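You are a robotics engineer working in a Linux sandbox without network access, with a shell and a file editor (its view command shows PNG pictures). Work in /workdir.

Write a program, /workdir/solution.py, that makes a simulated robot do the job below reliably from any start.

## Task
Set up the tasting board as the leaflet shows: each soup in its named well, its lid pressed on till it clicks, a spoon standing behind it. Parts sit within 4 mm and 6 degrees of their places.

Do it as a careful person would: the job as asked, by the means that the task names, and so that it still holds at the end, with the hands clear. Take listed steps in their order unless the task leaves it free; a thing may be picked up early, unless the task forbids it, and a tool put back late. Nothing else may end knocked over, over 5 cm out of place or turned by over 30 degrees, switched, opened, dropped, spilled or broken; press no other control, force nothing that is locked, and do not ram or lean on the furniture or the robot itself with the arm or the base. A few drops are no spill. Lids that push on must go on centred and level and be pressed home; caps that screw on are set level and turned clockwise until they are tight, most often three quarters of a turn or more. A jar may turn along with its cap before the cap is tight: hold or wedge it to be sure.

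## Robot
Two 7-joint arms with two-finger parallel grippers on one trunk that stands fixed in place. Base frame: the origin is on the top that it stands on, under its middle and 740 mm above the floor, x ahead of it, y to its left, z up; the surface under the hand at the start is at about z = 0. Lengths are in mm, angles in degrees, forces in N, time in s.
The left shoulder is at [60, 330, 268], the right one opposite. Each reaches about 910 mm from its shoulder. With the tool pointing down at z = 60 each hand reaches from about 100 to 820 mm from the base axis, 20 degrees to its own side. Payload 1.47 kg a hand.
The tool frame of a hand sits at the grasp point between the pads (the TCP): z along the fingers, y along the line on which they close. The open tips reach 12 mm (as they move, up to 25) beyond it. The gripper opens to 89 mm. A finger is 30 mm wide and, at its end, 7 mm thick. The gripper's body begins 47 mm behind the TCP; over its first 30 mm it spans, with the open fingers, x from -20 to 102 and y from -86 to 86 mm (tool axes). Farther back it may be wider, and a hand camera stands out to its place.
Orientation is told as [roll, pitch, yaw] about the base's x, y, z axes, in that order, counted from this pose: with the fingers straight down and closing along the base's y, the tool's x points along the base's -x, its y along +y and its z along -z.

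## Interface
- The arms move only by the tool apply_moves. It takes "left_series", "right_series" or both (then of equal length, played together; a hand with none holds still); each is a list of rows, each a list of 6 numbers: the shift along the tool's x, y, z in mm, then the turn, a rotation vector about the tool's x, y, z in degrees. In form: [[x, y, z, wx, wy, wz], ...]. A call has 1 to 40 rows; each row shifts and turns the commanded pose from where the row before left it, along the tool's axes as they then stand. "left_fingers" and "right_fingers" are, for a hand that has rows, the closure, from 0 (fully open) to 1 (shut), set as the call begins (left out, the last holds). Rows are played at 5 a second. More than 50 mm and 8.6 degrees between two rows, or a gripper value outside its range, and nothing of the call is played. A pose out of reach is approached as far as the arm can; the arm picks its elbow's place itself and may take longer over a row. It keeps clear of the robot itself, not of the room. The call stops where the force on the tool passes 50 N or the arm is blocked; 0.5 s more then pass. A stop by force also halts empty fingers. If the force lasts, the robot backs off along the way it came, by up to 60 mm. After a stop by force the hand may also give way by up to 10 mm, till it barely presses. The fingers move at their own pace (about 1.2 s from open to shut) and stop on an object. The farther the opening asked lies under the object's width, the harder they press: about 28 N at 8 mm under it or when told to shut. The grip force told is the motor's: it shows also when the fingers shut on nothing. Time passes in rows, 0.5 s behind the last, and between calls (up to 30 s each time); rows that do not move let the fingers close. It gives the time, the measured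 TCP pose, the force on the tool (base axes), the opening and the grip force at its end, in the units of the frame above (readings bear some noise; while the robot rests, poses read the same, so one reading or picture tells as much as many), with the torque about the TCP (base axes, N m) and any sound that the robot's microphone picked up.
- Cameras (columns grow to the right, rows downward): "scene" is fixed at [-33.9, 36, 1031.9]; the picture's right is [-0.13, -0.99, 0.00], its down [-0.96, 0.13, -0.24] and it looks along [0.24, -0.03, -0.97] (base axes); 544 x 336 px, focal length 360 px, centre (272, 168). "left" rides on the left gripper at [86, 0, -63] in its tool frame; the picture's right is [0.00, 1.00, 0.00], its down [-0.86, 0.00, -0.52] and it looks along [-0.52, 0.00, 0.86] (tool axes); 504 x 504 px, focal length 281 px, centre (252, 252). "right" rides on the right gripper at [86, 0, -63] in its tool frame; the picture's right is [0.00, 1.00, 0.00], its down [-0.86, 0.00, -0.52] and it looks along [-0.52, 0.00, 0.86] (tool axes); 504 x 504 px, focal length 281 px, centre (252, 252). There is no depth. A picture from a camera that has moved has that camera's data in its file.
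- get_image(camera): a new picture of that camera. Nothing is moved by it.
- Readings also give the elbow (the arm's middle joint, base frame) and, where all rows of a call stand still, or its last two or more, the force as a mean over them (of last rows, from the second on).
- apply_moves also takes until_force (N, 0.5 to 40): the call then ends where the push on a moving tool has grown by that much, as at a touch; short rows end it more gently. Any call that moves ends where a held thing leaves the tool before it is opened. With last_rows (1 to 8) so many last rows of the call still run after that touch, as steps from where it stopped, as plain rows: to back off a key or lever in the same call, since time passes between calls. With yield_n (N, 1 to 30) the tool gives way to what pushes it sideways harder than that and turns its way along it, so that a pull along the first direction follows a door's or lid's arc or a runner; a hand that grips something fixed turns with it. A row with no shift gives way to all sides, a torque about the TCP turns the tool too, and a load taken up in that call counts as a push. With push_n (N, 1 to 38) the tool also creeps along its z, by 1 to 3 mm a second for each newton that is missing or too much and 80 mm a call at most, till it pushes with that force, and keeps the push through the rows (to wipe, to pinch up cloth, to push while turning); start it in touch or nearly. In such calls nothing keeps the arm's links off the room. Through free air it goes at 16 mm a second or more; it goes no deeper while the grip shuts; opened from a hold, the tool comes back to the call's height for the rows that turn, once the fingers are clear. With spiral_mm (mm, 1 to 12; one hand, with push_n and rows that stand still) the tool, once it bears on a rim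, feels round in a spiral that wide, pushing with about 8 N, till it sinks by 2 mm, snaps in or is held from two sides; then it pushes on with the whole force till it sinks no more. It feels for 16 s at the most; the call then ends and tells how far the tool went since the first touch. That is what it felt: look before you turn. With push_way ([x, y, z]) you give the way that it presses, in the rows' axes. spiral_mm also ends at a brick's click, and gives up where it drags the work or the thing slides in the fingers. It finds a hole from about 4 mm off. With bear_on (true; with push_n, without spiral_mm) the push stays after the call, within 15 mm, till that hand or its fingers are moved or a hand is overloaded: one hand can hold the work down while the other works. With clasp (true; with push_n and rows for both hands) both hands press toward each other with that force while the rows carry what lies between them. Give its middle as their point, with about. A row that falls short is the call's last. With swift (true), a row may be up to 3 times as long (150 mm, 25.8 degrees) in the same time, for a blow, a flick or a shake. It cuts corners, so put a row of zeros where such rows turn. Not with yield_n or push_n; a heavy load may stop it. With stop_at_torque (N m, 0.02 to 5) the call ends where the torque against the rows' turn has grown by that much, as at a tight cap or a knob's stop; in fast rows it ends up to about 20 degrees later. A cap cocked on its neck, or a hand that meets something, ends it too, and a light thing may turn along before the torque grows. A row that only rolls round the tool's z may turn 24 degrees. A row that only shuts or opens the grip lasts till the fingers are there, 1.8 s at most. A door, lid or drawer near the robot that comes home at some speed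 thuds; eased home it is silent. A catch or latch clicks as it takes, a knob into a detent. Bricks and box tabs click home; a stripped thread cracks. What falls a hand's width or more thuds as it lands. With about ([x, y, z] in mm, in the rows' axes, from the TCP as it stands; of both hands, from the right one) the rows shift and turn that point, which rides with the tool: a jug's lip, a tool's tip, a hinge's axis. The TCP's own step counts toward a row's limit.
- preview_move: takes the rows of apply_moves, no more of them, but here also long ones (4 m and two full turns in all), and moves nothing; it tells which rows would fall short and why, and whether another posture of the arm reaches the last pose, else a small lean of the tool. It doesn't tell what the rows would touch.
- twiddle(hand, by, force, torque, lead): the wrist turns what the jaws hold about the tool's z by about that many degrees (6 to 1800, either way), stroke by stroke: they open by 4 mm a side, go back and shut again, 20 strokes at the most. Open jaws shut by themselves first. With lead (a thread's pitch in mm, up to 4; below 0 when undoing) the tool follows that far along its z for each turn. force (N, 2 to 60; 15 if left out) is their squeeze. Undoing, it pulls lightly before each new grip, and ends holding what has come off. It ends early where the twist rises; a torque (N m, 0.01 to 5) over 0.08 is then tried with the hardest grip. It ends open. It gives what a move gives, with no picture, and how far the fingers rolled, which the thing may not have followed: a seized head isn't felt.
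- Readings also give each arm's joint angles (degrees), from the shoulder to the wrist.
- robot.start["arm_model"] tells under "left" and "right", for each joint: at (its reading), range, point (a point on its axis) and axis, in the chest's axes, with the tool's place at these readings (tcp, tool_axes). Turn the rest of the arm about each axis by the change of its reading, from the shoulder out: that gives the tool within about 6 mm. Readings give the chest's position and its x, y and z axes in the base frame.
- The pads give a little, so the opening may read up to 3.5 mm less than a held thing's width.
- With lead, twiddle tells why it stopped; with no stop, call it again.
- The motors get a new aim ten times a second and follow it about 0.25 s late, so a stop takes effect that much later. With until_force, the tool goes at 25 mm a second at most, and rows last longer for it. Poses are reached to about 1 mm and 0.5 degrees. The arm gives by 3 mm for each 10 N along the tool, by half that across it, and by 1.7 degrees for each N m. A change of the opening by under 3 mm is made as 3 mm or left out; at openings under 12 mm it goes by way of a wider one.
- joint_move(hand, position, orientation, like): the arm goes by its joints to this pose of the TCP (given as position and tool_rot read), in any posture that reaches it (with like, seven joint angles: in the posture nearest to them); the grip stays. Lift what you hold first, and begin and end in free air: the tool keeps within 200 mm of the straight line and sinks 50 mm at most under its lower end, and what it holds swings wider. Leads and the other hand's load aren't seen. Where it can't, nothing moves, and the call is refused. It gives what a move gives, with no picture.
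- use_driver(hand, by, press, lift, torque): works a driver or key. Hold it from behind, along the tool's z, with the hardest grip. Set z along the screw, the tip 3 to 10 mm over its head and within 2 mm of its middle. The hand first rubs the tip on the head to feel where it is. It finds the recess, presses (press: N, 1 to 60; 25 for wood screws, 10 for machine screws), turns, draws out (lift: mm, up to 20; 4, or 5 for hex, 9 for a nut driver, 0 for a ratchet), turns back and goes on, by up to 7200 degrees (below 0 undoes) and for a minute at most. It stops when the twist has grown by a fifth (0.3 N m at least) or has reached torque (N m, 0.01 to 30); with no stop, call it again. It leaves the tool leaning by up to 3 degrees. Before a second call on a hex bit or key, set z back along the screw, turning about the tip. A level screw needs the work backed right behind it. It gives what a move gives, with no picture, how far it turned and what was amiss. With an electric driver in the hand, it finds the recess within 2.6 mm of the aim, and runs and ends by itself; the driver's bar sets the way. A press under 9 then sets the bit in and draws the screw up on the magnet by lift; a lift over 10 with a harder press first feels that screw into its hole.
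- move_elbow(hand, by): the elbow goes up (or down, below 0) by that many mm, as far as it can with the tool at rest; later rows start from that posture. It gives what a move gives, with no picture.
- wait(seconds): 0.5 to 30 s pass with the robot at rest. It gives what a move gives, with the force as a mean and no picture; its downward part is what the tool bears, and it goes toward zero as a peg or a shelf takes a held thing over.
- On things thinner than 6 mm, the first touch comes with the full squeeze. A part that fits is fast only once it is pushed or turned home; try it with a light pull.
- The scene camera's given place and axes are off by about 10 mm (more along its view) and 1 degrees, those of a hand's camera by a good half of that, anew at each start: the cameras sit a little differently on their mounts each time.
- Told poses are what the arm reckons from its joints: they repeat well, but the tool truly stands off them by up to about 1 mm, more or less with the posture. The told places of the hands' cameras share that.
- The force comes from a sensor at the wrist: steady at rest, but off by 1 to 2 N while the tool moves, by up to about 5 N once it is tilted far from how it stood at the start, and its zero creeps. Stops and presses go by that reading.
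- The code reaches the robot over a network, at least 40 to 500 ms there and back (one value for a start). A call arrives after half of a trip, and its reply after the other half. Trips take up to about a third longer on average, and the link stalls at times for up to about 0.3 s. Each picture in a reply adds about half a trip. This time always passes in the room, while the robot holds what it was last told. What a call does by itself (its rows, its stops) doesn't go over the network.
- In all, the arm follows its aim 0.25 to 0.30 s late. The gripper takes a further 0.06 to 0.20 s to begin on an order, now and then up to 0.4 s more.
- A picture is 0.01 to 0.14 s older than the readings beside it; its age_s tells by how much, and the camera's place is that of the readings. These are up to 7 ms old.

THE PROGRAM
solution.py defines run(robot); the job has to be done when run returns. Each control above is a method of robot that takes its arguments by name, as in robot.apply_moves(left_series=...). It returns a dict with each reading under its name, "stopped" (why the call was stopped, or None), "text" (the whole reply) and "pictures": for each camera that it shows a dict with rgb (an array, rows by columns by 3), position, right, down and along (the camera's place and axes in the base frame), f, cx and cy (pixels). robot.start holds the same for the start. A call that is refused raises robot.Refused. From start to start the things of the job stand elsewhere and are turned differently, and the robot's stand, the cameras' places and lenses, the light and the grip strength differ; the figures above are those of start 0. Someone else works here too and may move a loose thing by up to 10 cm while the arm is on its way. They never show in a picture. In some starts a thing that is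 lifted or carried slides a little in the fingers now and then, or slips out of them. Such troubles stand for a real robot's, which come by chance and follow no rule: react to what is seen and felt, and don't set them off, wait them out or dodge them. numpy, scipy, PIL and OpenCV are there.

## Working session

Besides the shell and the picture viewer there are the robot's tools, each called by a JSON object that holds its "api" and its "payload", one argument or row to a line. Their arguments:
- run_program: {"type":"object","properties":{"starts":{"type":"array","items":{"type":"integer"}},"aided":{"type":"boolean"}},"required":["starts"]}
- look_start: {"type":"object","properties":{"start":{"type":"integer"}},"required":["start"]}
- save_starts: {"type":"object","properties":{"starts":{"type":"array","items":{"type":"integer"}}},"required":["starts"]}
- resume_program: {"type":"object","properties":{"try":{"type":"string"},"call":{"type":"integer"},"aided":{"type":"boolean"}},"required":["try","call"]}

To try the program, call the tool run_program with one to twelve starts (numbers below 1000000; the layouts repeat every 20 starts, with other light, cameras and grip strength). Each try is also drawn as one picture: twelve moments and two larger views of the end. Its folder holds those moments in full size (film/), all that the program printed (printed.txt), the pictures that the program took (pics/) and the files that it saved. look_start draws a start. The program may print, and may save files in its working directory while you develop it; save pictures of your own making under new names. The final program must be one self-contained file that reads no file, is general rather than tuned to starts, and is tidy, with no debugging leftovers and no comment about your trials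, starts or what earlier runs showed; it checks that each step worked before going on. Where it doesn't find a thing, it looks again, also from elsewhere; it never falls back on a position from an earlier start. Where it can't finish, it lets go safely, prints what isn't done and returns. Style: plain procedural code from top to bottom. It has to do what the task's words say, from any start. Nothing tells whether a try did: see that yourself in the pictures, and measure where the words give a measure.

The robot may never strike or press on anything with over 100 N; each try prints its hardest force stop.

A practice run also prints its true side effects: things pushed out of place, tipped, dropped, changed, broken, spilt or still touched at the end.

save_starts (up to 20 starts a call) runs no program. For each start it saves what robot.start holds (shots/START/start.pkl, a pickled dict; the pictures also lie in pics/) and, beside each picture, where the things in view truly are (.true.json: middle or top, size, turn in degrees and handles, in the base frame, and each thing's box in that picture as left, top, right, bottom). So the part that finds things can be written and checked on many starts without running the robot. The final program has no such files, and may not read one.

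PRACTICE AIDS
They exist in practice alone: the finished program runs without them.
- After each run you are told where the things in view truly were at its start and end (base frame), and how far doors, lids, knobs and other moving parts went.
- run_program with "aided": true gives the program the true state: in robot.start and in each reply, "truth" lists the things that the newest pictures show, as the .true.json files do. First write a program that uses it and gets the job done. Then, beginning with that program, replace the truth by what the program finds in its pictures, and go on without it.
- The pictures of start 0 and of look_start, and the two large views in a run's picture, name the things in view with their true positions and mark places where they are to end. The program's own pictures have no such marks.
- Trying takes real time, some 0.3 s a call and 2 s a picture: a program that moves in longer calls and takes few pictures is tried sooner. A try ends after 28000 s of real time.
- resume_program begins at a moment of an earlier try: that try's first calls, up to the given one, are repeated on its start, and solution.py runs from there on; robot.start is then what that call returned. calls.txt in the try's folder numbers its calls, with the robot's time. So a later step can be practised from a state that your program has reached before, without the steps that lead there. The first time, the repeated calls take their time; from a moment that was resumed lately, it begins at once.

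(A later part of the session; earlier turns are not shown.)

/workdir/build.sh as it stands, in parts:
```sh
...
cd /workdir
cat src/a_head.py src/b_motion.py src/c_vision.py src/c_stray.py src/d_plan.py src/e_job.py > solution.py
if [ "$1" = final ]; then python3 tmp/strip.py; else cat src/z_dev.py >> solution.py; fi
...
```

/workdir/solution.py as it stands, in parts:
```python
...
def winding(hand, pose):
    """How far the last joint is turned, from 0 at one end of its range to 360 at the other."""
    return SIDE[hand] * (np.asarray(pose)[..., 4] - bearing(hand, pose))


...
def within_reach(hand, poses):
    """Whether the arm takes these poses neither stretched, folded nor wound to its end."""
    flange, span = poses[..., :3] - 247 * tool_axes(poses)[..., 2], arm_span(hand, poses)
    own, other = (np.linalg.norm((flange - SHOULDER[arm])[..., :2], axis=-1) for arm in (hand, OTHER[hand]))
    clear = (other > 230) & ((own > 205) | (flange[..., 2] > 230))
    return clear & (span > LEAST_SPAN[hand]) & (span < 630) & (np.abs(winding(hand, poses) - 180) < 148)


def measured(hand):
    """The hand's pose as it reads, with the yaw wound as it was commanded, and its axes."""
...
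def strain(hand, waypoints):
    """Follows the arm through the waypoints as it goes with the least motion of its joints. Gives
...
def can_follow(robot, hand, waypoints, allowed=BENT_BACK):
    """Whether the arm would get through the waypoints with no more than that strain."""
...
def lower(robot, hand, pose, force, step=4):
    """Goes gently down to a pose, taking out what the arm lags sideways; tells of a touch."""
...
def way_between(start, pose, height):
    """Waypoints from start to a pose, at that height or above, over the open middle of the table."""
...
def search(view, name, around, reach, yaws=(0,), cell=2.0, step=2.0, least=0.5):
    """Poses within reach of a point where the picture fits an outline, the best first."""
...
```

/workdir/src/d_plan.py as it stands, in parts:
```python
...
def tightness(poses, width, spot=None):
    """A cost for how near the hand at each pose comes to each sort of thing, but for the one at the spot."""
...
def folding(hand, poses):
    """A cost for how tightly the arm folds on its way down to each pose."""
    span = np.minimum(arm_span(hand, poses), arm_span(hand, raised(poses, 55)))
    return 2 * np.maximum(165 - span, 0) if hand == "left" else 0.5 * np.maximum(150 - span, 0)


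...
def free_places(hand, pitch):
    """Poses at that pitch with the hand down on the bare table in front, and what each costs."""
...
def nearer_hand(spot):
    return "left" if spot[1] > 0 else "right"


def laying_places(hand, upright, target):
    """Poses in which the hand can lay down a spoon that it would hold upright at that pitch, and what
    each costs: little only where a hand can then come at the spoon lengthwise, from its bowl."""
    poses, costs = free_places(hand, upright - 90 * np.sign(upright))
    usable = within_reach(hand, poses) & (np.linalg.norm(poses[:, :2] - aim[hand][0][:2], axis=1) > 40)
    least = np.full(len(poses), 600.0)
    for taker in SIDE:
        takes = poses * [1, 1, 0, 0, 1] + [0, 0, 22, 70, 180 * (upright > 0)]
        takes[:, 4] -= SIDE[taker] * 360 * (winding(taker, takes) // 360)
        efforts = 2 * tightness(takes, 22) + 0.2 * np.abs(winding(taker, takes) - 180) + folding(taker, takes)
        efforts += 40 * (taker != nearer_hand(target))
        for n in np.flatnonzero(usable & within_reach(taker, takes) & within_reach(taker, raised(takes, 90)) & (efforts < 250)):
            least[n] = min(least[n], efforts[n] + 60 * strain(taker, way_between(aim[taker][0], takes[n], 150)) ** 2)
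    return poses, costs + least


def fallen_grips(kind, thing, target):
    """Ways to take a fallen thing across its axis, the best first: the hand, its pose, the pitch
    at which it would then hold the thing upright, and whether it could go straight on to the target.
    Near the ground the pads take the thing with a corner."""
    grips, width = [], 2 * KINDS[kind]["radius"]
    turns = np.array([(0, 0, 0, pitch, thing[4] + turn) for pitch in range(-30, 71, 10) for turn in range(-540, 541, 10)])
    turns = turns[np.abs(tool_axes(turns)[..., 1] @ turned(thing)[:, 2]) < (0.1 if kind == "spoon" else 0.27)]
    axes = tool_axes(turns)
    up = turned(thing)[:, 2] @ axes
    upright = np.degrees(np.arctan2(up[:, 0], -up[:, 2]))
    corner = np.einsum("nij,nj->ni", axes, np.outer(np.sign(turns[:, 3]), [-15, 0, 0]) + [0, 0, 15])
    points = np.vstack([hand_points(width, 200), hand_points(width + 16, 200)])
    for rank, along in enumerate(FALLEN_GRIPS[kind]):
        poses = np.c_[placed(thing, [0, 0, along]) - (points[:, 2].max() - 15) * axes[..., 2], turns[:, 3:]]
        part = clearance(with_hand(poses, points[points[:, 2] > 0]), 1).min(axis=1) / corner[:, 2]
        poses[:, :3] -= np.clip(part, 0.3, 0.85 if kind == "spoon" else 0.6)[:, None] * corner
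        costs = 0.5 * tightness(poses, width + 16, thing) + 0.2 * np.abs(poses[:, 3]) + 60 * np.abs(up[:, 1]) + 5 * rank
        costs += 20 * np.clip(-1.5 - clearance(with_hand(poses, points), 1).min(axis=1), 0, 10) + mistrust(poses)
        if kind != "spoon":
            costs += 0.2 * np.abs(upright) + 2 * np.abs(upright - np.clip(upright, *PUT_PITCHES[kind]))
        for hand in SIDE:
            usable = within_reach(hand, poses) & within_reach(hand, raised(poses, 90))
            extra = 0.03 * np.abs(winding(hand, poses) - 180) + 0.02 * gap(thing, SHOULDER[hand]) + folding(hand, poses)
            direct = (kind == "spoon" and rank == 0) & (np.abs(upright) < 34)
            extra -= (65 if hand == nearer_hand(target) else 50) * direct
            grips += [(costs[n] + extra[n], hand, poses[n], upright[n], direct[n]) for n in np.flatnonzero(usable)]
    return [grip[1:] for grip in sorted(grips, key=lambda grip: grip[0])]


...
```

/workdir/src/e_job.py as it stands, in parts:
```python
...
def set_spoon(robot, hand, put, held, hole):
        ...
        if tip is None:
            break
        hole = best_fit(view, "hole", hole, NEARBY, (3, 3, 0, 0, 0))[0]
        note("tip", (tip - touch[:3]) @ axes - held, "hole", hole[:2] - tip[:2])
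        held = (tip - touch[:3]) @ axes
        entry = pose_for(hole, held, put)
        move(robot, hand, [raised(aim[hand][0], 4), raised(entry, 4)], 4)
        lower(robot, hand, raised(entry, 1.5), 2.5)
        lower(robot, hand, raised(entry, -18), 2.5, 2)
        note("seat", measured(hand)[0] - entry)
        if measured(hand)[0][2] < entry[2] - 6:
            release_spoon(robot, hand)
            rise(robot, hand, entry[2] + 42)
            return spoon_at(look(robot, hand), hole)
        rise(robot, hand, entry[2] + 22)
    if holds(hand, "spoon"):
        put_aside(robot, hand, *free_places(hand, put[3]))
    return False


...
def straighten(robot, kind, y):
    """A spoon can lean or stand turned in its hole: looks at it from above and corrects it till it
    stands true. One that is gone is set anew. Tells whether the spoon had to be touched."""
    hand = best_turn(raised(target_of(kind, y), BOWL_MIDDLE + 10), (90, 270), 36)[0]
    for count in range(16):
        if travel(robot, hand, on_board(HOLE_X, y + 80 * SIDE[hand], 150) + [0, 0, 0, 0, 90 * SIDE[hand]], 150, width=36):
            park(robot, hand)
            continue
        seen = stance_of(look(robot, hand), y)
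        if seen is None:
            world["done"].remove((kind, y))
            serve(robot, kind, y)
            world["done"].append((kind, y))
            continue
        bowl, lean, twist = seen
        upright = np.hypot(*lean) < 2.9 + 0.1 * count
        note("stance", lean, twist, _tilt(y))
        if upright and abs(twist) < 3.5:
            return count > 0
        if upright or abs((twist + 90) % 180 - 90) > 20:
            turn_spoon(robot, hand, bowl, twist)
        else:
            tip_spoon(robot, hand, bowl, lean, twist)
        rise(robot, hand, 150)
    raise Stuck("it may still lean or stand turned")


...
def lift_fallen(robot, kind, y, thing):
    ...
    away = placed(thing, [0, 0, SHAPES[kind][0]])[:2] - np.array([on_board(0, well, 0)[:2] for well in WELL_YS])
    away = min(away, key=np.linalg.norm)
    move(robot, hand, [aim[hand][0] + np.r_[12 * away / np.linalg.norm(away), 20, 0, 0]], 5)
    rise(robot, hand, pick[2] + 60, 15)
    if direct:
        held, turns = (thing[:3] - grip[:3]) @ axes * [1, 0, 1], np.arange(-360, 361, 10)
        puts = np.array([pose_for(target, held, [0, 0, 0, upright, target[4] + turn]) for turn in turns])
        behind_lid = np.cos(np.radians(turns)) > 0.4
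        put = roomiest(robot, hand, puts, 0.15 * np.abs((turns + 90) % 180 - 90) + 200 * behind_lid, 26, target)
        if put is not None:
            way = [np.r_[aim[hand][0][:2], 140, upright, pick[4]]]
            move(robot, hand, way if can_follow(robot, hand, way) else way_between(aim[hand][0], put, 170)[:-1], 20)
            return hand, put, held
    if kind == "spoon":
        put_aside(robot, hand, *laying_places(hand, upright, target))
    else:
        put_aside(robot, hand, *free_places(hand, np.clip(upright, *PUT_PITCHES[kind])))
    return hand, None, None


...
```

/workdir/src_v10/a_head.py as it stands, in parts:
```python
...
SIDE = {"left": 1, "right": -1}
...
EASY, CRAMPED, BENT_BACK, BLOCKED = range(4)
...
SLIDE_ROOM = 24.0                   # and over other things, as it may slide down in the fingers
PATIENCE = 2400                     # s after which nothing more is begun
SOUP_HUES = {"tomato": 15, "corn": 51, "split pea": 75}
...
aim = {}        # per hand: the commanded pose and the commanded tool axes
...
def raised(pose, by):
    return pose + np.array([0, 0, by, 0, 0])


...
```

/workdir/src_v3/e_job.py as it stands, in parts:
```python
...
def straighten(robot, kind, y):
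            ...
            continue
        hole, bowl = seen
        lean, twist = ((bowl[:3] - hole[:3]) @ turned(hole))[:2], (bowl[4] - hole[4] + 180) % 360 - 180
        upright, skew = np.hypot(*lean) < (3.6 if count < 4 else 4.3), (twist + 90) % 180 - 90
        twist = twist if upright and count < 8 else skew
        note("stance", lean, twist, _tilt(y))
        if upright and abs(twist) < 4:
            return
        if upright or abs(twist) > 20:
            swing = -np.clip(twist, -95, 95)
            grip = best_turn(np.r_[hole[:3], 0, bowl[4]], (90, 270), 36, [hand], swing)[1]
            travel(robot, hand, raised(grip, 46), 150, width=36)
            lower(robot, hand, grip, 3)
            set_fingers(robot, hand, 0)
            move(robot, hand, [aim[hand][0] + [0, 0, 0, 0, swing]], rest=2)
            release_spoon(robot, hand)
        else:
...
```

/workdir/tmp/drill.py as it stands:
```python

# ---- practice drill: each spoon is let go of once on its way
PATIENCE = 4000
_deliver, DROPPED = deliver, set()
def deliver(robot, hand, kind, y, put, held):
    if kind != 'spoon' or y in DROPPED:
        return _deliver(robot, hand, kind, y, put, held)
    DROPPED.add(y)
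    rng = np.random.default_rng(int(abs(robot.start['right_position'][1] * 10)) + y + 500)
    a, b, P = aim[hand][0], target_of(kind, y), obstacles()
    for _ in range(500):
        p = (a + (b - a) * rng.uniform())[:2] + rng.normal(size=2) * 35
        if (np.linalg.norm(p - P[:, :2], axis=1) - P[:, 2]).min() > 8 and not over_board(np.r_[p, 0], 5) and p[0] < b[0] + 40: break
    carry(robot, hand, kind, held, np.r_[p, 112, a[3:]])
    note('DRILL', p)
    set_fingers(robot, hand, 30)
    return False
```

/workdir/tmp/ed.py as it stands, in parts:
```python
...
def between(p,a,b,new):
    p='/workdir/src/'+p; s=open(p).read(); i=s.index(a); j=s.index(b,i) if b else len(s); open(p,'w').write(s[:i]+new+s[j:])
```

```bash
cd /workdir && python3 - <<'E'
import sys
sys.path.insert(0,'tmp'); from ed import *
sub('e_job.py','''        lower(robot, hand, raised(entry, -18), 2.5, 2)
''','''        lower(robot, hand, raised(entry, -18), 2.5, 2)
        if 1 < entry[2] - measured(hand)[0][2] < 10:   # caught in the hole's mouth
            lower(robot, hand, raised(entry, -18), 8, 2)
''')
sub('e_job.py','+ 200 * behind_lid, 26, target)','+ 200 * behind_lid, 10, target)')
sub('e_job.py','if upright or abs((twist + 90) % 180 - 90) > 20:','if upright or abs(twist) > 20:')
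sub('e_job.py','*laying_places(hand, upright, target))','*laying_places(robot, hand, upright, target))')
sub('a_head.py','PATIENCE = 2400 ','PATIENCE = 4000 ')
between('d_plan.py','def laying_places(','def fallen_grips(','''def laying_places(robot, hand, upright, target):
    """Poses in which the hand can lay down a spoon that it would hold upright at that pitch, and what
    each costs: little only where a hand can then come at the spoon lengthwise, from its bowl."""
    poses, costs = free_places(hand, upright - 90 * np.sign(upright))
    usable = within_reach(hand, poses) & (np.linalg.norm(poses[:, :2] - aim[hand][0][:2], axis=1) > 40)
    options, efforts = [], np.full(len(poses), 600.0)
    for taker in SIDE:
        takes = poses * [1, 1, 0, 0, 1] + [0, 0, 22, 70, 180 * (upright > 0)]
        takes[:, 4] -= SIDE[taker] * 360 * (winding(taker, takes) // 360)
        effort = 2 * tightness(takes, 22) + 0.2 * np.abs(winding(taker, takes) - 180) + folding(taker, takes)
        fit = usable & within_reach(taker, takes) & within_reach(taker, raised(takes, 90)) & (effort < 200)
        options += [(effort[n] + 40 * (taker != nearer_hand(target)), n, taker, takes[n]) for n in np.flatnonzero(fit)]
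    for effort, n, taker, take in sorted(options, key=lambda option: option[0] + costs[option[1]]):
        way = way_between(aim[taker][0], take, 150)
        if (efforts < 600).sum() < 12 and can_follow(robot, taker, way, CRAMPED):
            efforts[n] = min(efforts[n], effort + 60 * strain(taker, way))
    return poses, costs + efforts


''')
E
sed -i 's/^    set_fingers(robot, hand, 30)/    move(robot, hand, [aim[hand][0] + np.r_[rng.normal(size=2) * 12, 0, 0, 0]], 4, width=30, rest=3)/; s/^PATIENCE = 4000/PATIENCE = 6000/; s/p\[0\] < b\[0\] + 40/p[0] < b[0] + 30/' tmp/drill.py
cd tmp; (timeout 400 python3 relay.py 0 4 > r0.txt 2>&1 &); timeout 400 python3 relay.py 1 4 > r1.txt 2>&1; sleep 10; cat r0.txt r1.txt | cut -c1-200; cd ..; ./build.sh && cat tmp/drill.py >> solution.py && python3 -m py_compile solution.py
cat > tmp/sp.sh <<'E'
#!/bin/sh
# per spoon: the steps of its recovery
for d in /workdir/runs/$1*; do echo "-- $(basename $d)"
awk '/== serve spoon 120/{p=1} p' $d/log.txt | python3 -c "
import sys,re
o=''
for l in sys.stdin:
    n=lambda:[round(float(x)) for x in re.search(r'\[([^]]*)\]',l)[1].split()]
    if l.startswith('== serve'): o+='\n'+l.split()[-1]+':'
    elif 'DRILL' in l: o+=' D'+str(n()).replace(' ','')
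    elif '# fallen' in l: o+=' '+l.split()[3][0]+str(n()).replace(' ','')
    elif l.startswith('== put_aside'): o+='>lay'
    elif '# seat' in l: o+=' s%d'%n()[2]
    elif '# TRUE' in l: o+=' T'+(re.findall(r'\), (\d+)\)',l) or ['?'])[0]
    elif 'STUCK' in l: o+=' '+l.strip()
    elif 'leant' in l or 'passed its' in l: o+=' HIT'
    elif 'out of reach' in l and 'PREVIEW' not in l: o+=' OOR'
    elif l.startswith('== straighten'): o+=('\nS:' if 'S:' not in o else ' |')
    elif '# stance' in l: o+=' '+''.join((re.findall(r\"'T(\d+) Y(-?\d+)\",l) and ['%s/%s'%re.findall(r\"'T(\d+) Y(-?\d+)\",l)[0]]) or ['?'])
print(o.strip())"
done
E
```

```text
part 0 (array([0, 1, 2]), array([13, 24,  3]))
15 2 target [417. -98.] relays 3 [[490, -272, 116], [384, 253, -152], [380, 266, -152], [375, 324, -94]] 11
part 1 (array([0, 1, 2, 3]), array([ 7, 25,  7,  1]))
1615 solution.py
```

{"api": "run_program", "payload": {
  "starts": [125,126],
  "aided": true
}}

```text
start 125: the program ran to its end; ended at 2577 s after 1426 calls; force stops 0; side effects: none; picture: runs/061_start125/film.png
truly, at the start (base frame, mm): tomato soup sample middle [269.0, 285.0, 23.0], turned 123.0 degrees; split pea soup sample middle [447.0, 307.0, 23.0], turned 159.0 degrees; corn soup sample middle [422.0, 444.0, 23.0], turned 9.0 degrees; black bean soup sample middle [280.0, 382.0, 23.0], turned -34.0 degrees; tasting spoon middle [428.0, -200.0, 52.0], turned -84.0 degrees; tasting spoon middle [433.0, -244.0, 52.0], turned -84.0 degrees; tasting spoon middle [438.0, -287.0, 52.0], turned -84.0 degrees; tasting spoon middle [442.0, -331.0, 52.0], turned -84.0 degrees; dome lid middle [233.0, -108.0, 9.0], turned 77.0 degrees; dome lid middle [180.0, -285.0, 9.0], turned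 76.0 degrees; dome lid middle [342.0, -205.0, 9.0], turned 116.0 degrees; dome lid middle [321.0, -307.0, 9.0], turned 72.0 degrees; spoon block middle [435.0, -265.0, 11.0], turned -84.0 degrees; leaflet middle [611.0, 26.0, 133.0], turned -94.0 degrees; tasting board middle [369.0, 42.0, 12.0], turned -90.0 degrees; spoon carton middle [683.0, -258.0, 58.0], turned -88.0 degrees
truly, at the end (base frame, mm): tomato soup sample middle [369.0, 163.0, 32.0], turned -176.0 degrees; split pea soup sample middle [369.0, 83.0, 32.0], turned 160.0 degrees; corn soup sample middle [369.0, 3.0, 32.0], turned 9.0 degrees; black bean soup sample middle [369.0, -77.0, 32.0], turned -94.0 degrees; tasting spoon middle [419.0, 163.0, 55.0], turned -90.0 degrees; tasting spoon middle [418.0, 82.0, 55.0], turned -89.0 degrees; tasting spoon middle [418.0, -78.0, 55.0], turned -87.0 degrees; tasting spoon middle [419.0, 2.0, 55.0], turned -89.0 degrees; dome lid middle [369.0, 83.0, 57.0], turned 17.0 degrees; dome lid middle [369.0, -77.0, 57.0], turned 121.0 degrees; dome lid middle [369.0, 3.0, 57.0], turned 55.0 degrees; dome lid middle [369.0, 163.0, 57.0], turned 71.0 degrees; tasting board middle [369.0, 42.0, 12.0], turned -90.0 degrees; leaflet middle [627.0, 26.0, 133.0], turned -92.0 degrees; spoon block middle [435.0, -265.0, 11.0], turned -84.0 degrees; napkin carton middle [677.0, 462.0, 58.0], turned -92.0 degrees
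elbow 433 done 12 {}

start 126: the program ran to its end; ended at 1848 s after 897 calls; force stops 0; side effects: none; picture: runs/061_start126/film.png
truly, at the start (base frame, mm): tomato soup sample middle [446.0, 307.0, 23.0], turned -106.0 degrees; split pea soup sample middle [212.0, 187.0, 23.0], turned 127.0 degrees; corn soup sample middle [310.0, 271.0, 23.0], turned 78.0 degrees; black bean soup sample middle [523.0, 197.0, 23.0], turned -88.0 degrees; tasting spoon middle [529.0, -161.0, 52.0], turned -91.0 degrees; tasting spoon middle [529.0, -205.0, 52.0], turned -91.0 degrees; tasting spoon middle [528.0, -249.0, 52.0], turned -91.0 degrees; tasting spoon middle [527.0, -293.0, 52.0], turned -91.0 degrees; dome lid middle [244.0, -130.0, 9.0], turned 73.0 degrees; dome lid middle [188.0, -242.0, 9.0], turned -94.0 degrees; dome lid middle [393.0, -125.0, 9.0], turned 69.0 degrees; dome lid middle [365.0, -217.0, 9.0], turned 65.0 degrees; tasting board middle [419.0, 92.0, 12.0], turned -90.0 degrees; leaflet middle [674.0, 87.0, 133.0], turned -93.0 degrees; spoon block middle [528.0, -227.0, 11.0], turned -91.0 degrees; napkin carton middle [733.0, 392.0, 58.0], turned -92.0 degrees
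truly, at the end (base frame, mm): tomato soup sample middle [419.0, 213.0, 32.0], turned -106.0 degrees; split pea soup sample middle [419.0, 133.0, 32.0], turned 126.0 degrees; corn soup sample middle [418.0, 53.0, 32.0], turned 63.0 degrees; black bean soup sample middle [418.0, -27.0, 32.0], turned -164.0 degrees; tasting spoon middle [468.0, 133.0, 55.0], turned -90.0 degrees; tasting spoon middle [468.0, 52.0, 55.0], turned -87.0 degrees; tasting spoon middle [466.0, -28.0, 55.0], turned -90.0 degrees; dome lid middle [419.0, 213.0, 57.0], turned 73.0 degrees; dome lid middle [418.0, -27.0, 57.0], turned -96.0 degrees; dome lid middle [418.0, 53.0, 57.0], turned 74.0 degrees; dome lid middle [419.0, 133.0, 57.0], turned 66.0 degrees; tasting board middle [419.0, 92.0, 12.0], turned -90.0 degrees; leaflet middle [674.0, 87.0, 133.0], turned -93.0 degrees; spoon block middle [528.0, -227.0, 11.0], turned -91.0 degrees
Not done: the spoon for the tomato well: the spoon that went astray cannot be found
elbow 408 done 11 {('spoon', 120): 'the spoon that went astray cannot be found'}
```

```bash
cd /workdir && sh tmp/sp.sh 061; awk '/DRILL/{p=1} p' runs/061_start126/log.txt | head -40 | cut -c1-150
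```

```text
-- 061_start125
120: D[444,-85] T73 r[466,-38,29,0,-23]>lay T90 l[173,-85,26,60,65] s-14
40: D[366,-133] T0 l[366,-137,56,10,86] s-14
-40: D[377,-252] T0 l[374,-254,58,-10,195] T90 r[324,-252,25,0,-168]>lay T90 r[311,-334,25,0,-242]>lay T90 r[312,-296,25,0,-233]>lay T90 r[312,-256,25,0,-224]>lay T90 r[310,-335,25,0,-242]>lay T90 r[312,-297,25,0,-233]>lay T90 r[311,-255,25,0,-224]>lay T90 r[310,-335,25,0,-242]>lay T90 # STUCK the spoon would not go into its place
-120: D[426,-360] T90 r[304,-286,26,60,-233] s-14
-40: T0 r[427,-362,56,0,-183] T90 r[487,-347,27,10,-158]>lay T90 l[377,307,26,60,121] s3 s2 s-1 s-13
S: 10/225 0/-40 7/-1 7/-3 0/-8 0/0 | 0/99 3/4 3/0 0/1 | 0/171 0/76 7/1 0/1 | 0/119 5/24 4/-1 7/0 0/3 | 0/0 | 0/1 | 0/1 | 0/3
-- 061_start126
120: D[490,-28] # STUCK the spoon that went astray cannot be found
40: D[482,-179] T0 l[480,-178,57,20,179] T90 r[422,-174,25,0,-168]>lay T90 l[272,-160,25,60,96] s-14
-40: D[426,-97] T0 l[426,-99,58,10,80] s0 s-14
-120: D[456,-304] T0 r[456,-305,58,0,-181] T0 r[454,-304,58,0,-162] T90 r[397,-328,25,0,-178]>lay T90 r[373,-284,26,60,-233] s-14
120: # STUCK the spoon that went astray cannot be found
S: 2/55 0/0 | 4/97 7/3 0/3 | 7/110 0/15 2/0 | 0/0 | 0/3 | 2/0
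   # DRILL [490.5 -27.5]
214 r apply {'right_fingers': 0.66} [491.0, -24.4, 112.2] [0.0, -0.1, -91.1] F [-0.2, 0.4, -0.8] w 30.1 q [7, 22, 31, 112, -15, 50, -43] t 369.6 
215 r apply {'right_fingers': 0.66} [491.1, -24.4, 112.3] [0.0, -0.1, -91.1] F [-0.3, 0.5, -0.7] w 30.1 q [7, 22, 31, 112, -15, 50, -43] t 370.6 
216 r apply  [490.8, -24.2, 180.2] [0.0, -0.1, -91.1] F [-0.4, 0.7, -0.7] w 30.1 q [5, 16, 33, 108, -10, 59, -46] t 372.6 
== hunt spoon 120
217 r apply {'right_fingers': 0.0} [418.4, 90.9, 220.1] [0.1, 0.0, -5.6] F [-0.2, 0.5, -0.6] w 88.7 q [8, 23, 49, 97, -19, 68, -112] t 376.6 
218 r PIC 
   # BOARD [-0.5  1.6  0.   0.   0. ] 0.96
219 r apply  [418.3, 90.9, 260.2] [0.1, 0.0, -5.7] F [-0.8, 0.3, -0.7] w 88.7 q [8, 21, 50, 92, -17, 74, -113] t 379.0 
220 r joint  [350.5, -339.6, 329.8] [-0.2, -0.1, -90.0] F [-0.2, 0.2, -0.9] w 88.7 q [-1, -37, -1, 132, 0, 84, -91] t 382.0 
221 l apply {'left_fingers': 0.0} [469.0, 211.7, 179.8] [0.0, 0.0, 38.9] F [0.1, 0.0, 0.0] w 88.7 q [-24, -6, 39, 131, 5, 54, -129] t 385.7 
222 l PIC 
223 l apply {'left_fingers': 0.0} [469.0, 210.8, 179.8] [0.2, -0.1, 123.8] F [-0.2, -0.2, 0.0] w 88.7 q [-32, -7, 48, 131, 7, 55, -45] t 390.8 
224 l PIC 
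225 l apply {'left_fingers': 0.0} [468.7, 211.0, 179.9] [0.1, -0.2, -151.2] F [0.3, -0.3, 0.1] w 88.7 q [-41, -9, 56, 131, 9, 55, 38] t 395.1 
226 l PIC 
227 l apply {'left_fingers': 0.0} [468.6, 210.7, 179.5] [-0.2, -0.2, -71.0] F [0.0, 0.0, -0.1] w 88.7 q [-54, -14, 68, 130, 16, 56, 113] t 399.2 
228 l PIC 
   # located [ 457.1  197.8   60.9   23.4 -134.8] 0.03
229 l apply {'left_fingers': 0.0} [490.1, -24.2, 180.2] [-0.1, -0.1, -94.1] F [0.1, -0.3, 0.1] w 88.7 q [-93, -31, 122, 99, 29, 66, 106] t 406.0 
230 l PIC 
231 l apply {'left_fingers': 0.0} [490.1, -24.3, 180.0] [0.1, -0.4, -174.4] F [0.0, -0.3, 0.1] w 88.7 q [-103, -25, 136, 100, 20, 63, 32] t 410.6 
232 l PIC 
233 l apply {'left_fingers': 0.0} [490.3, -23.2, 180.7] [0.3, -0.1, 100.6] F [0.2, -0.3, 0.4] w 88.7 q [-114, -22, 149, 100, 13, 62, -48] t 415.4 
234 l PIC 
235 l apply {'left_fingers': 0.0} [489.6, -23.7, 180.2] [0.1, 0.1, 15.5] F [0.0, -0.4, 0.2] w 88.7 q [-114, -21, 150, 100, 12, 62, -133] t 420.0 
236 l PIC 
   # located [460.1  91.3  22.8  90.8  81. ] 0.05
237 l apply {'left_fingers': 0.0} [480.4, -113.4, 180.3] [-0.1, 0.5, 8.3] F [0.1, -0.4, -0.1] w 88.7 q [-111, -33, 150, 84, 18, 68, -136] t 426.5 
238 l PIC 
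239 l apply {'left_fingers': 0.0} [480.3, -113.9, 181.1] [0.3, 0.2, 93.7] F [0.0, -0.3, -0.2] w 88.7 q [-101, -38, 135, 83, 28, 71, -56] t 431.1 
240 l PIC 
241 l apply {'left_fingers': 0.0} [479.5, -113.7, 180.1] [0.2, -0.3, 178.4] F [0.1, -0.4, 0.2] w 88.7 q [-93, -45, 121, 82, 39, 75, 23] t 435.8 
242 l PIC 
243 l apply {'left_fingers': 0.0} [480.0, -113.1, 180.3] [-0.5, -0.2, -101.5] F [0.1, -0.4, 0.4] w 88.7 q [-89, -53, 109, 81, 50, 81, 98] t 440.2 
244 l PIC 
   # located [ 569.1 -236.7    7.1   93.5  -37.5] 0.21
245 l apply {'left_fingers': 0.0} [479.8, 86.7, 180.3] [-0.3, 0.0, -84.9] F [-0.1, -0.2, -0.1] w 88.7 q [-75, -43, 90, 115, 46, 72, 93] t 447.3 
246 l PIC 
247 l apply {'left_fingers': 0.0} [479.5, 86.9, 180.2] [-0.2, -0.4, -165.1] F [0.1, -0.2, 0.5] w 88.7 q [-78, -26, 100, 116, 29, 62, 24] t 451.7 
```

```bash
cd /workdir && ls && wc -l src/* && md5sum final_v10.py solution.py && ls runs/061_start126 | head -30 && cat build.sh
```

```text
__pycache__
build.sh
final_v10.py
pics
runs
shots
solution.py
src
src_v10
src_v2
src_v3
src_v4
src_v5
src_v6
src_v7
src_v8
src_v9
start0
tmp
   87 src/a_head.py
  202 src/b_motion.py
  108 src/c_stray.py
  337 src/c_vision.py
  229 src/d_plan.py
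   26 src/dev0.py
   45 src/dev1.py
   20 src/dev2.py
  590 src/e_job.py
   62 src/z_dev.py
 1706 total
87de3ed3dc94c8c94762818ce99982d4  final_v10.py
3e46892dd1bd4d0328032091361b7b50  solution.py
calls.txt
film
film.png
l017.pkl
l019.pkl
l021.pkl
l023.pkl
l025.pkl
l027.pkl
l030.pkl
l032.pkl
l039.pkl
l045.pkl
l048.pkl
l050.pkl
l057.pkl
l063.pkl
l066.pkl
l068.pkl
l075.pkl
l081.pkl
l222.pkl
l224.pkl
l226.pkl
l228.pkl
l230.pkl
l232.pkl
l234.pkl
l236.pkl
l238.pkl
#!/bin/sh
cd /workdir
cat src/a_head.py src/b_motion.py src/c_vision.py src/c_stray.py src/d_plan.py src/e_job.py > solution.py
if [ "$1" = final ]; then python3 tmp/strip.py; else cat src/z_dev.py >> solution.py; fi
python3 -m py_compile solution.py && wc -l solution.py
```

```bash
cd /workdir && cat src/a_head.py src/b_motion.py
```

```text
"""Sets up the soup tasting board: cups into their wells, lids pressed on, spoons stood behind.

Lengths are in mm and angles in degrees, in the base frame. A pose is (x, y, z, pitch, yaw).
For a hand, the pitch leans the tool about the line on which its fingers close, and the yaw
counts on past half a turn, so that it also tells how far the wrist is wound.
"""
from itertools import product

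import cv2
import numpy as np
from scipy.ndimage import map_coordinates
from scipy.optimize import least_squares, minimize
from scipy.spatial.transform import Rotation

SIDE = {"left": 1, "right": -1}
OTHER = {"left": "right", "right": "left"}
SHOULDER = {"left": np.array([60.0, 330, 268]), "right": np.array([60.0, -330, 268])}
LEAST_SPAN = {"left": 140, "right": 100}   # a folded arm may swing its elbow out, and on the left is a wall
TOOL_DOWN = np.diag([-1.0, 1.0, -1.0])
FULL_WIDTH = 88.8
EASY, CRAMPED, BENT_BACK, BLOCKED = range(4)
SHORTLISTS = ((10, EASY), (40, CRAMPED), (60, BENT_BACK))   # how many of the best ways are tried at each strain

# The board, in its own axes: x away from the label strip, y along the row of wells.
WELL_YS = (120, 40, -40, -120)
BOARD_TOP, HOLE_X = 22.6, 50.0
TABLE_HALF, TABLE_BACK = 600, 265   # the free top, counted from the board in its middle
BLOCK_YS = (66, 22, -22, -66)
BLOCK_TOP, BLOCK_FLOOR = 22.0, 6.0
BOWL_MIDDLE = 76.0                  # along a spoon from the end of its handle
CARRY_HEIGHT = 32.0                 # of a carried thing's underside over the bare table
SLIDE_ROOM = 24.0                   # and over other things, as it may slide down in the fingers
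PATIENCE = 4000                     # s after which nothing more is begun
SOUP_HUES = {"tomato": 15, "corn": 51, "split pea": 75}
DARK_SOUP = "black bean"

# A tint is log(red / green), log(blue / green). Per soup: the way in which the tint of its cup
# differs from that of the wood, and by how much at least.
WOOD_TINT = (0.14, -0.2)
SOUP_TINTS = {"tomato": (1, 0, 0.08), "corn": (0, -1, 0.03), "split pea": (-0.8, -0.6, 0.05), "black bean": (-0.5, 0.87, 0.1)}

# A thing's pose is that of its marked point: a cup's rim, a lid's flange, a spoon's lower end.
# Per kind: that point's height over the thing's underside and its height where the thing belongs,
# how far the TCP stands above it in the grip, the thing's radius, and its width in the grip.
KINDS = {
    "cup": {"depth": 44.2, "to": 53.2, "above": 1.0, "radius": 26.0, "open": 70, "shut": 46, "width": 50},
    "lid": {"depth": 7.4, "to": 56.6, "above": 25.0, "radius": 28.4, "open": 52, "shut": 28, "width": 37},
    "spoon": {"depth": 0.0, "to": 9.0, "above": 73.0, "radius": 3.0, "open": 30, "shut": 0, "width": 6},
}
# Where along its axis a fallen thing may be gripped, the best place first.
FALLEN_GRIPS = {"cup": (-2,), "lid": (-3.7,), "spoon": (42, 33, 24, 15)}
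# How far the hand may lean to set a righted thing down. A lid may drop the last bit.
PUT_PITCHES = {"cup": (-30, 70), "lid": (-60, 70)}

readings = {}   # the robot's latest readings
sounds = []     # what has been heard since the thing in hand was taken to its place
aim = {}        # per hand: the commanded pose and the commanded tool axes
mount = {}      # per hand: how its camera really sits (a shift and a turn in the camera's axes)
white = {}      # per hand: the colour that white has in its camera
world = {}      # what was last seen of the things on the table


def turned(pose):
    return Rotation.from_euler("yz", np.asarray(pose, float)[..., 3:5], degrees=True).as_matrix()


def placed(pose, points):
    """Points given in the axes of a thing at this pose, in the base frame."""
    return np.asarray(points, float) @ turned(pose).T + pose[:3]


def gap(a, b):
    return float(np.hypot(a[0] - b[0], a[1] - b[1]))


def at_height(pose, z):
    return np.r_[pose[:2], z, pose[3:]]


def raised(pose, by):
    return pose + np.array([0, 0, by, 0, 0])


class Stuck(Exception):
    """A step cannot be done; the text tells why."""


# ---------------------------------------------------------------- moving the arms

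def tool_axes(pose):
    return turned(pose) @ TOOL_DOWN


def bearing(hand, pose):
    out = np.asarray(pose)[..., :2] - SHOULDER[hand][:2]
    return np.degrees(np.arctan2(out[..., 1], out[..., 0]))


def winding(hand, pose):
    """How far the last joint is turned, from 0 at one end of its range to 360 at the other."""
    return SIDE[hand] * (np.asarray(pose)[..., 4] - bearing(hand, pose))


def arm_span(hand, poses):
    """About how far the wrist stands from the shoulder at these poses."""
    along = tool_axes(poses)[..., 2]
    flange = poses[..., :3] - 247 * along - SHOULDER[hand]
    depth = (flange * along).sum(axis=-1)
    return np.hypot(depth, np.sqrt((flange ** 2).sum(axis=-1) - depth ** 2) - 76)


def within_reach(hand, poses):
    """Whether the arm takes these poses neither stretched, folded nor wound to its end."""
    flange, span = poses[..., :3] - 247 * tool_axes(poses)[..., 2], arm_span(hand, poses)
    own, other = (np.linalg.norm((flange - SHOULDER[arm])[..., :2], axis=-1) for arm in (hand, OTHER[hand]))
    clear = (other > 230) & ((own > 205) | (flange[..., 2] > 230))
    return clear & (span > LEAST_SPAN[hand]) & (span < 630) & (np.abs(winding(hand, poses) - 180) < 148)


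def measured(hand):
    """The hand's pose as it reads, with the yaw wound as it was commanded, and its axes."""
    place, turn = np.array(readings[hand + "_position"]), readings[hand + "_tool_rot"]
    axes = Rotation.from_euler("xyz", turn, degrees=True).as_matrix()
    wound = aim[hand][0][4] if hand in aim else bearing(hand, place) + SIDE[hand] * (readings[hand + "_joint angles"][6] + 180)
    yaw = np.degrees(np.arctan2(-axes[0, 1], axes[1, 1]))
    pitch = np.degrees(np.arctan2(-axes[2, 0], axes[2, 2]))
    return np.r_[place, pitch, yaw + 360 * round((wound - yaw) / 360)], axes @ TOOL_DOWN


def steps_along(start, waypoints, step, turn=7.5):
    """Poses from start through the waypoints, a row apart, easing in and out of each long leg."""
    poses = []
    for end in np.array(waypoints, float):
        span = max(np.linalg.norm(end[:3] - start[:3]) / step, np.hypot(*(end[3:] - start[3:])) / turn)
        pace = np.ones(max(int(np.ceil(span)), 1))
        if span > 1.5 and 8 < step <= 50:
            pace = np.r_[0.4, pace, 0.4]
        poses += [start + (end - start) * part for part in np.cumsum(pace) / pace.sum()]
        start = end
    return np.array(poses)


def rows_for(hand, poses):
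    place, axes = aim[hand][0][:3], aim[hand][1]
    rows = []
    for pose in poses:
        new_axes = tool_axes(pose)
        turn = Rotation.from_matrix(axes.T @ new_axes).as_rotvec(degrees=True)
        rows.append(np.r_[axes.T @ (pose[:3] - place), turn].tolist())
        place, axes = pose[:3], new_axes
    return {hand + "_series": rows}


def arm_frames(hand, joints):
    """A point on each joint's axis, those axes, and the tool's place and axes, at these angles."""
    model, points, axes = readings["arm_model"][hand], [], []
    steps = Rotation.from_rotvec(model["axis"] * (joints - model["at"])[:, None], degrees=True).as_matrix()
    turn, shift = np.eye(3), np.array(readings["chest position"])
    for point, axis, step in zip(np.array(model["point"]), np.array(model["axis"]), steps):
        points.append(turn @ point + shift)
        axes.append(turn @ axis)
        turn, shift = turn @ step, shift + turn @ (point - step @ point)
    return np.array(points), np.array(axes), turn @ model["tcp"] + shift, turn @ np.transpose(model["tool_axes"])


def strain(hand, waypoints):
    """Follows the arm through the waypoints as it goes with the least motion of its joints. Gives
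    BLOCKED if it might meet the side wall or the table, BENT_BACK if the wrist would bend the wrong
    way, CRAMPED if the elbow would swing far or a joint near its end. An arm that would meet the
    trunk or a joint's end swings its elbow out instead, which for the left one is to the wall."""
    joints, worst = np.array(readings[hand + "_joint angles"], float), EASY
    ends = np.maximum(np.abs(joints) + 0.5, [165, 180, 165, 177, 165, 180, 180])
    floor = min(arm_frames(hand, joints)[0][4, 2] - 1, 80)
    for pose in steps_along(aim[hand][0], waypoints, 25):
        points, axes, place, tool = arm_frames(hand, joints)
        forearm = points[4] + axes[4] * (axes[4] @ (points[3] - points[4]))
        leftmost = max(points[3, 1] + 90 * abs(axes[3, 1]), forearm[1] + 40, *points[4:, 1])
        at_trunk = (np.abs(np.linspace(points[3], points[4], 12)) < [45, 90, 330]).all(axis=1).any()
        swings_out = hand == "left" and (at_trunk or (np.abs(joints) > ends).any())
        if leftmost > world["middle"][1] + TABLE_HALF - 70 or swings_out or points[4, 2] < floor:
            return BLOCKED
        cramped = abs(axes[3, 2]) > 0.72 or joints[3] > 174 or np.abs(joints[[0, 2, 4]]).max() > 150
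        worst = max(worst, CRAMPED * cramped, BENT_BACK * (joints[5] < 0))
        error = np.r_[pose[:3] - place, 300 * Rotation.from_matrix(tool_axes(pose) @ tool.T).as_rotvec()]
        joints += np.degrees(np.linalg.lstsq(np.vstack([np.cross(axes, place - points).T, 300 * axes.T]), error, rcond=1e-3)[0])
    return worst


def can_follow(robot, hand, waypoints, allowed=BENT_BACK):
    """Whether the arm would get through the waypoints with no more than that strain."""
    if strain(hand, waypoints) > allowed:
        return False
    try:
        reply = robot.preview_move(**rows_for(hand, steps_along(aim[hand][0], waypoints, 300, 45)))
    except robot.Refused:
        return False
    return "fall short" not in reply["text"]


def move(robot, hand, waypoints, step=45, width=None, rest=0, retreat=True, **options):
    """Moves through the waypoints; returns why the arm stopped early, or None. An arm that has
    run into something goes back a little along its way and lifts its elbow."""
    poses = steps_along(aim[hand][0], waypoints, step)
    poses = np.vstack([poses] + [poses[-1:]] * rest)
    if width is not None:
        options[hand + "_fingers"] = float(np.clip(1 - width / FULL_WIDTH, 0, 1))
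    for first in range(0, len(poses), 40):
        part = poses[first:first + 40]
        reply = robot.apply_moves(**rows_for(hand, part), **options)
        readings.update(reply)
        sounds.extend(line for line in reply["text"].splitlines() if line.startswith("heard"))
        stopped = reply["stopped"] or ("out of reach" if "out of reach" in reply["text"] else None)
        if not stopped:
            aim[hand] = part[-1], tool_axes(part[-1])
            continue
        reached = np.argmin(np.linalg.norm(part[:, :3] - readings[hand + "_position"], axis=1))
        back = np.vstack([aim[hand][0], part[:reached]])[:-5:-1]
        nearest = at_height(part[reached], readings[hand + "_position"][2])
        aim[hand] = nearest, tool_axes(nearest)
        if "row's line" not in stopped:
            aim[hand] = measured(hand)
        if retreat and ("leant on" in reply["text"] or "something outside" in stopped):
            move(robot, hand, back, retreat=False)
            readings.update(robot.move_elbow(hand=hand, by=150))
        return stopped
    return None


def set_fingers(robot, hand, width):
    move(robot, hand, [aim[hand][0]], width=width)
    return readings[hand + "_gripper_width"]


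def rise(robot, hand, z, step=30):
    """Goes straight up to that height, if the hand is lower."""
    top = at_height(aim[hand][0], z)
    for _ in range(3):
        if aim[hand][0][2] < z - 0.5:
            move(robot, hand, [top], step)


def lower(robot, hand, pose, force, step=4):
    """Goes gently down to a pose, taking out what the arm lags sideways; tells of a touch."""
    for left, pace in ((10, 5), (0, step)):
        if aim[hand][0][2] > pose[2] + left + 0.5:
            lag = np.clip(aim[hand][0][:2] - measured(hand)[0][:2], -1.5, 1.5)
            if move(robot, hand, [pose + np.r_[lag, left, 0, 0]], pace, until_force=force):
                return True
    return False


def way_between(start, pose, height):
    """Waypoints from start to a pose, at that height or above, over the open middle of the table."""
    first, last = (at_height(place, max(place[2], height)) for place in (start, pose))
    way = [first, last, pose]
    if gap(first, last) > 90 or abs(first[4] - last[4]) > 20:
        way[1:1] = [np.r_[np.clip(place[0], 270, world["middle"][0] + 55), place[1:]] for place in (first, last)]
    return [place for place, before in zip(way, [start] + way) if np.abs(place - before).max() > 0.01] or [pose]


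def travel(robot, hand, pose, height, step=45, width=None):
    """Takes an empty hand to a pose by way of that height; returns why it didn't get there, or None."""
    park(robot, OTHER[hand])
    if strain(hand, way_between(aim[hand][0], pose, height)) > CRAMPED:
        park(robot, hand)
    way = way_between(aim[hand][0], pose, height)
    return "no room for the elbow" if strain(hand, way) == BLOCKED else move(robot, hand, way, step, width)


def park(robot, hand):
    """Takes the hand aside and sets the elbow up; the left one leans away from the wall."""
    side, here = SIDE[hand], aim[hand][0]
    pose = np.array([350, side * max(side * world["middle"][1] + 400, 340), 330, 0, side * 90.0])
    lean = 25 * (hand == "left")
    joints = [-side * bearing(hand, pose) - lean, -35, 0.7 * lean, 130, 0.4 * lean, 85, winding(hand, pose) - 180]
    if np.abs(here - pose).max() < 10 and abs(readings[hand + "_joint angles"][0] - joints[0]) < 25:
        return
    clear = np.r_[np.clip(here[0], 270, world["middle"][0] + 55), here[1], max(here[2], 260), here[3:]]
    if np.abs(clear - here).max() > 1:
        move(robot, hand, [at_height(here, max(here[2], 190)), clear])
    try:
        readings.update(robot.joint_move(hand=hand, position=pose[:3].tolist(), orientation=[0.0, 0.0, pose[4]], like=joints))
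        aim[hand] = pose, tool_axes(pose)
        if readings["stopped"]:
            aim[hand] = measured(hand)
    except robot.Refused:
        move(robot, hand, [pose])
```

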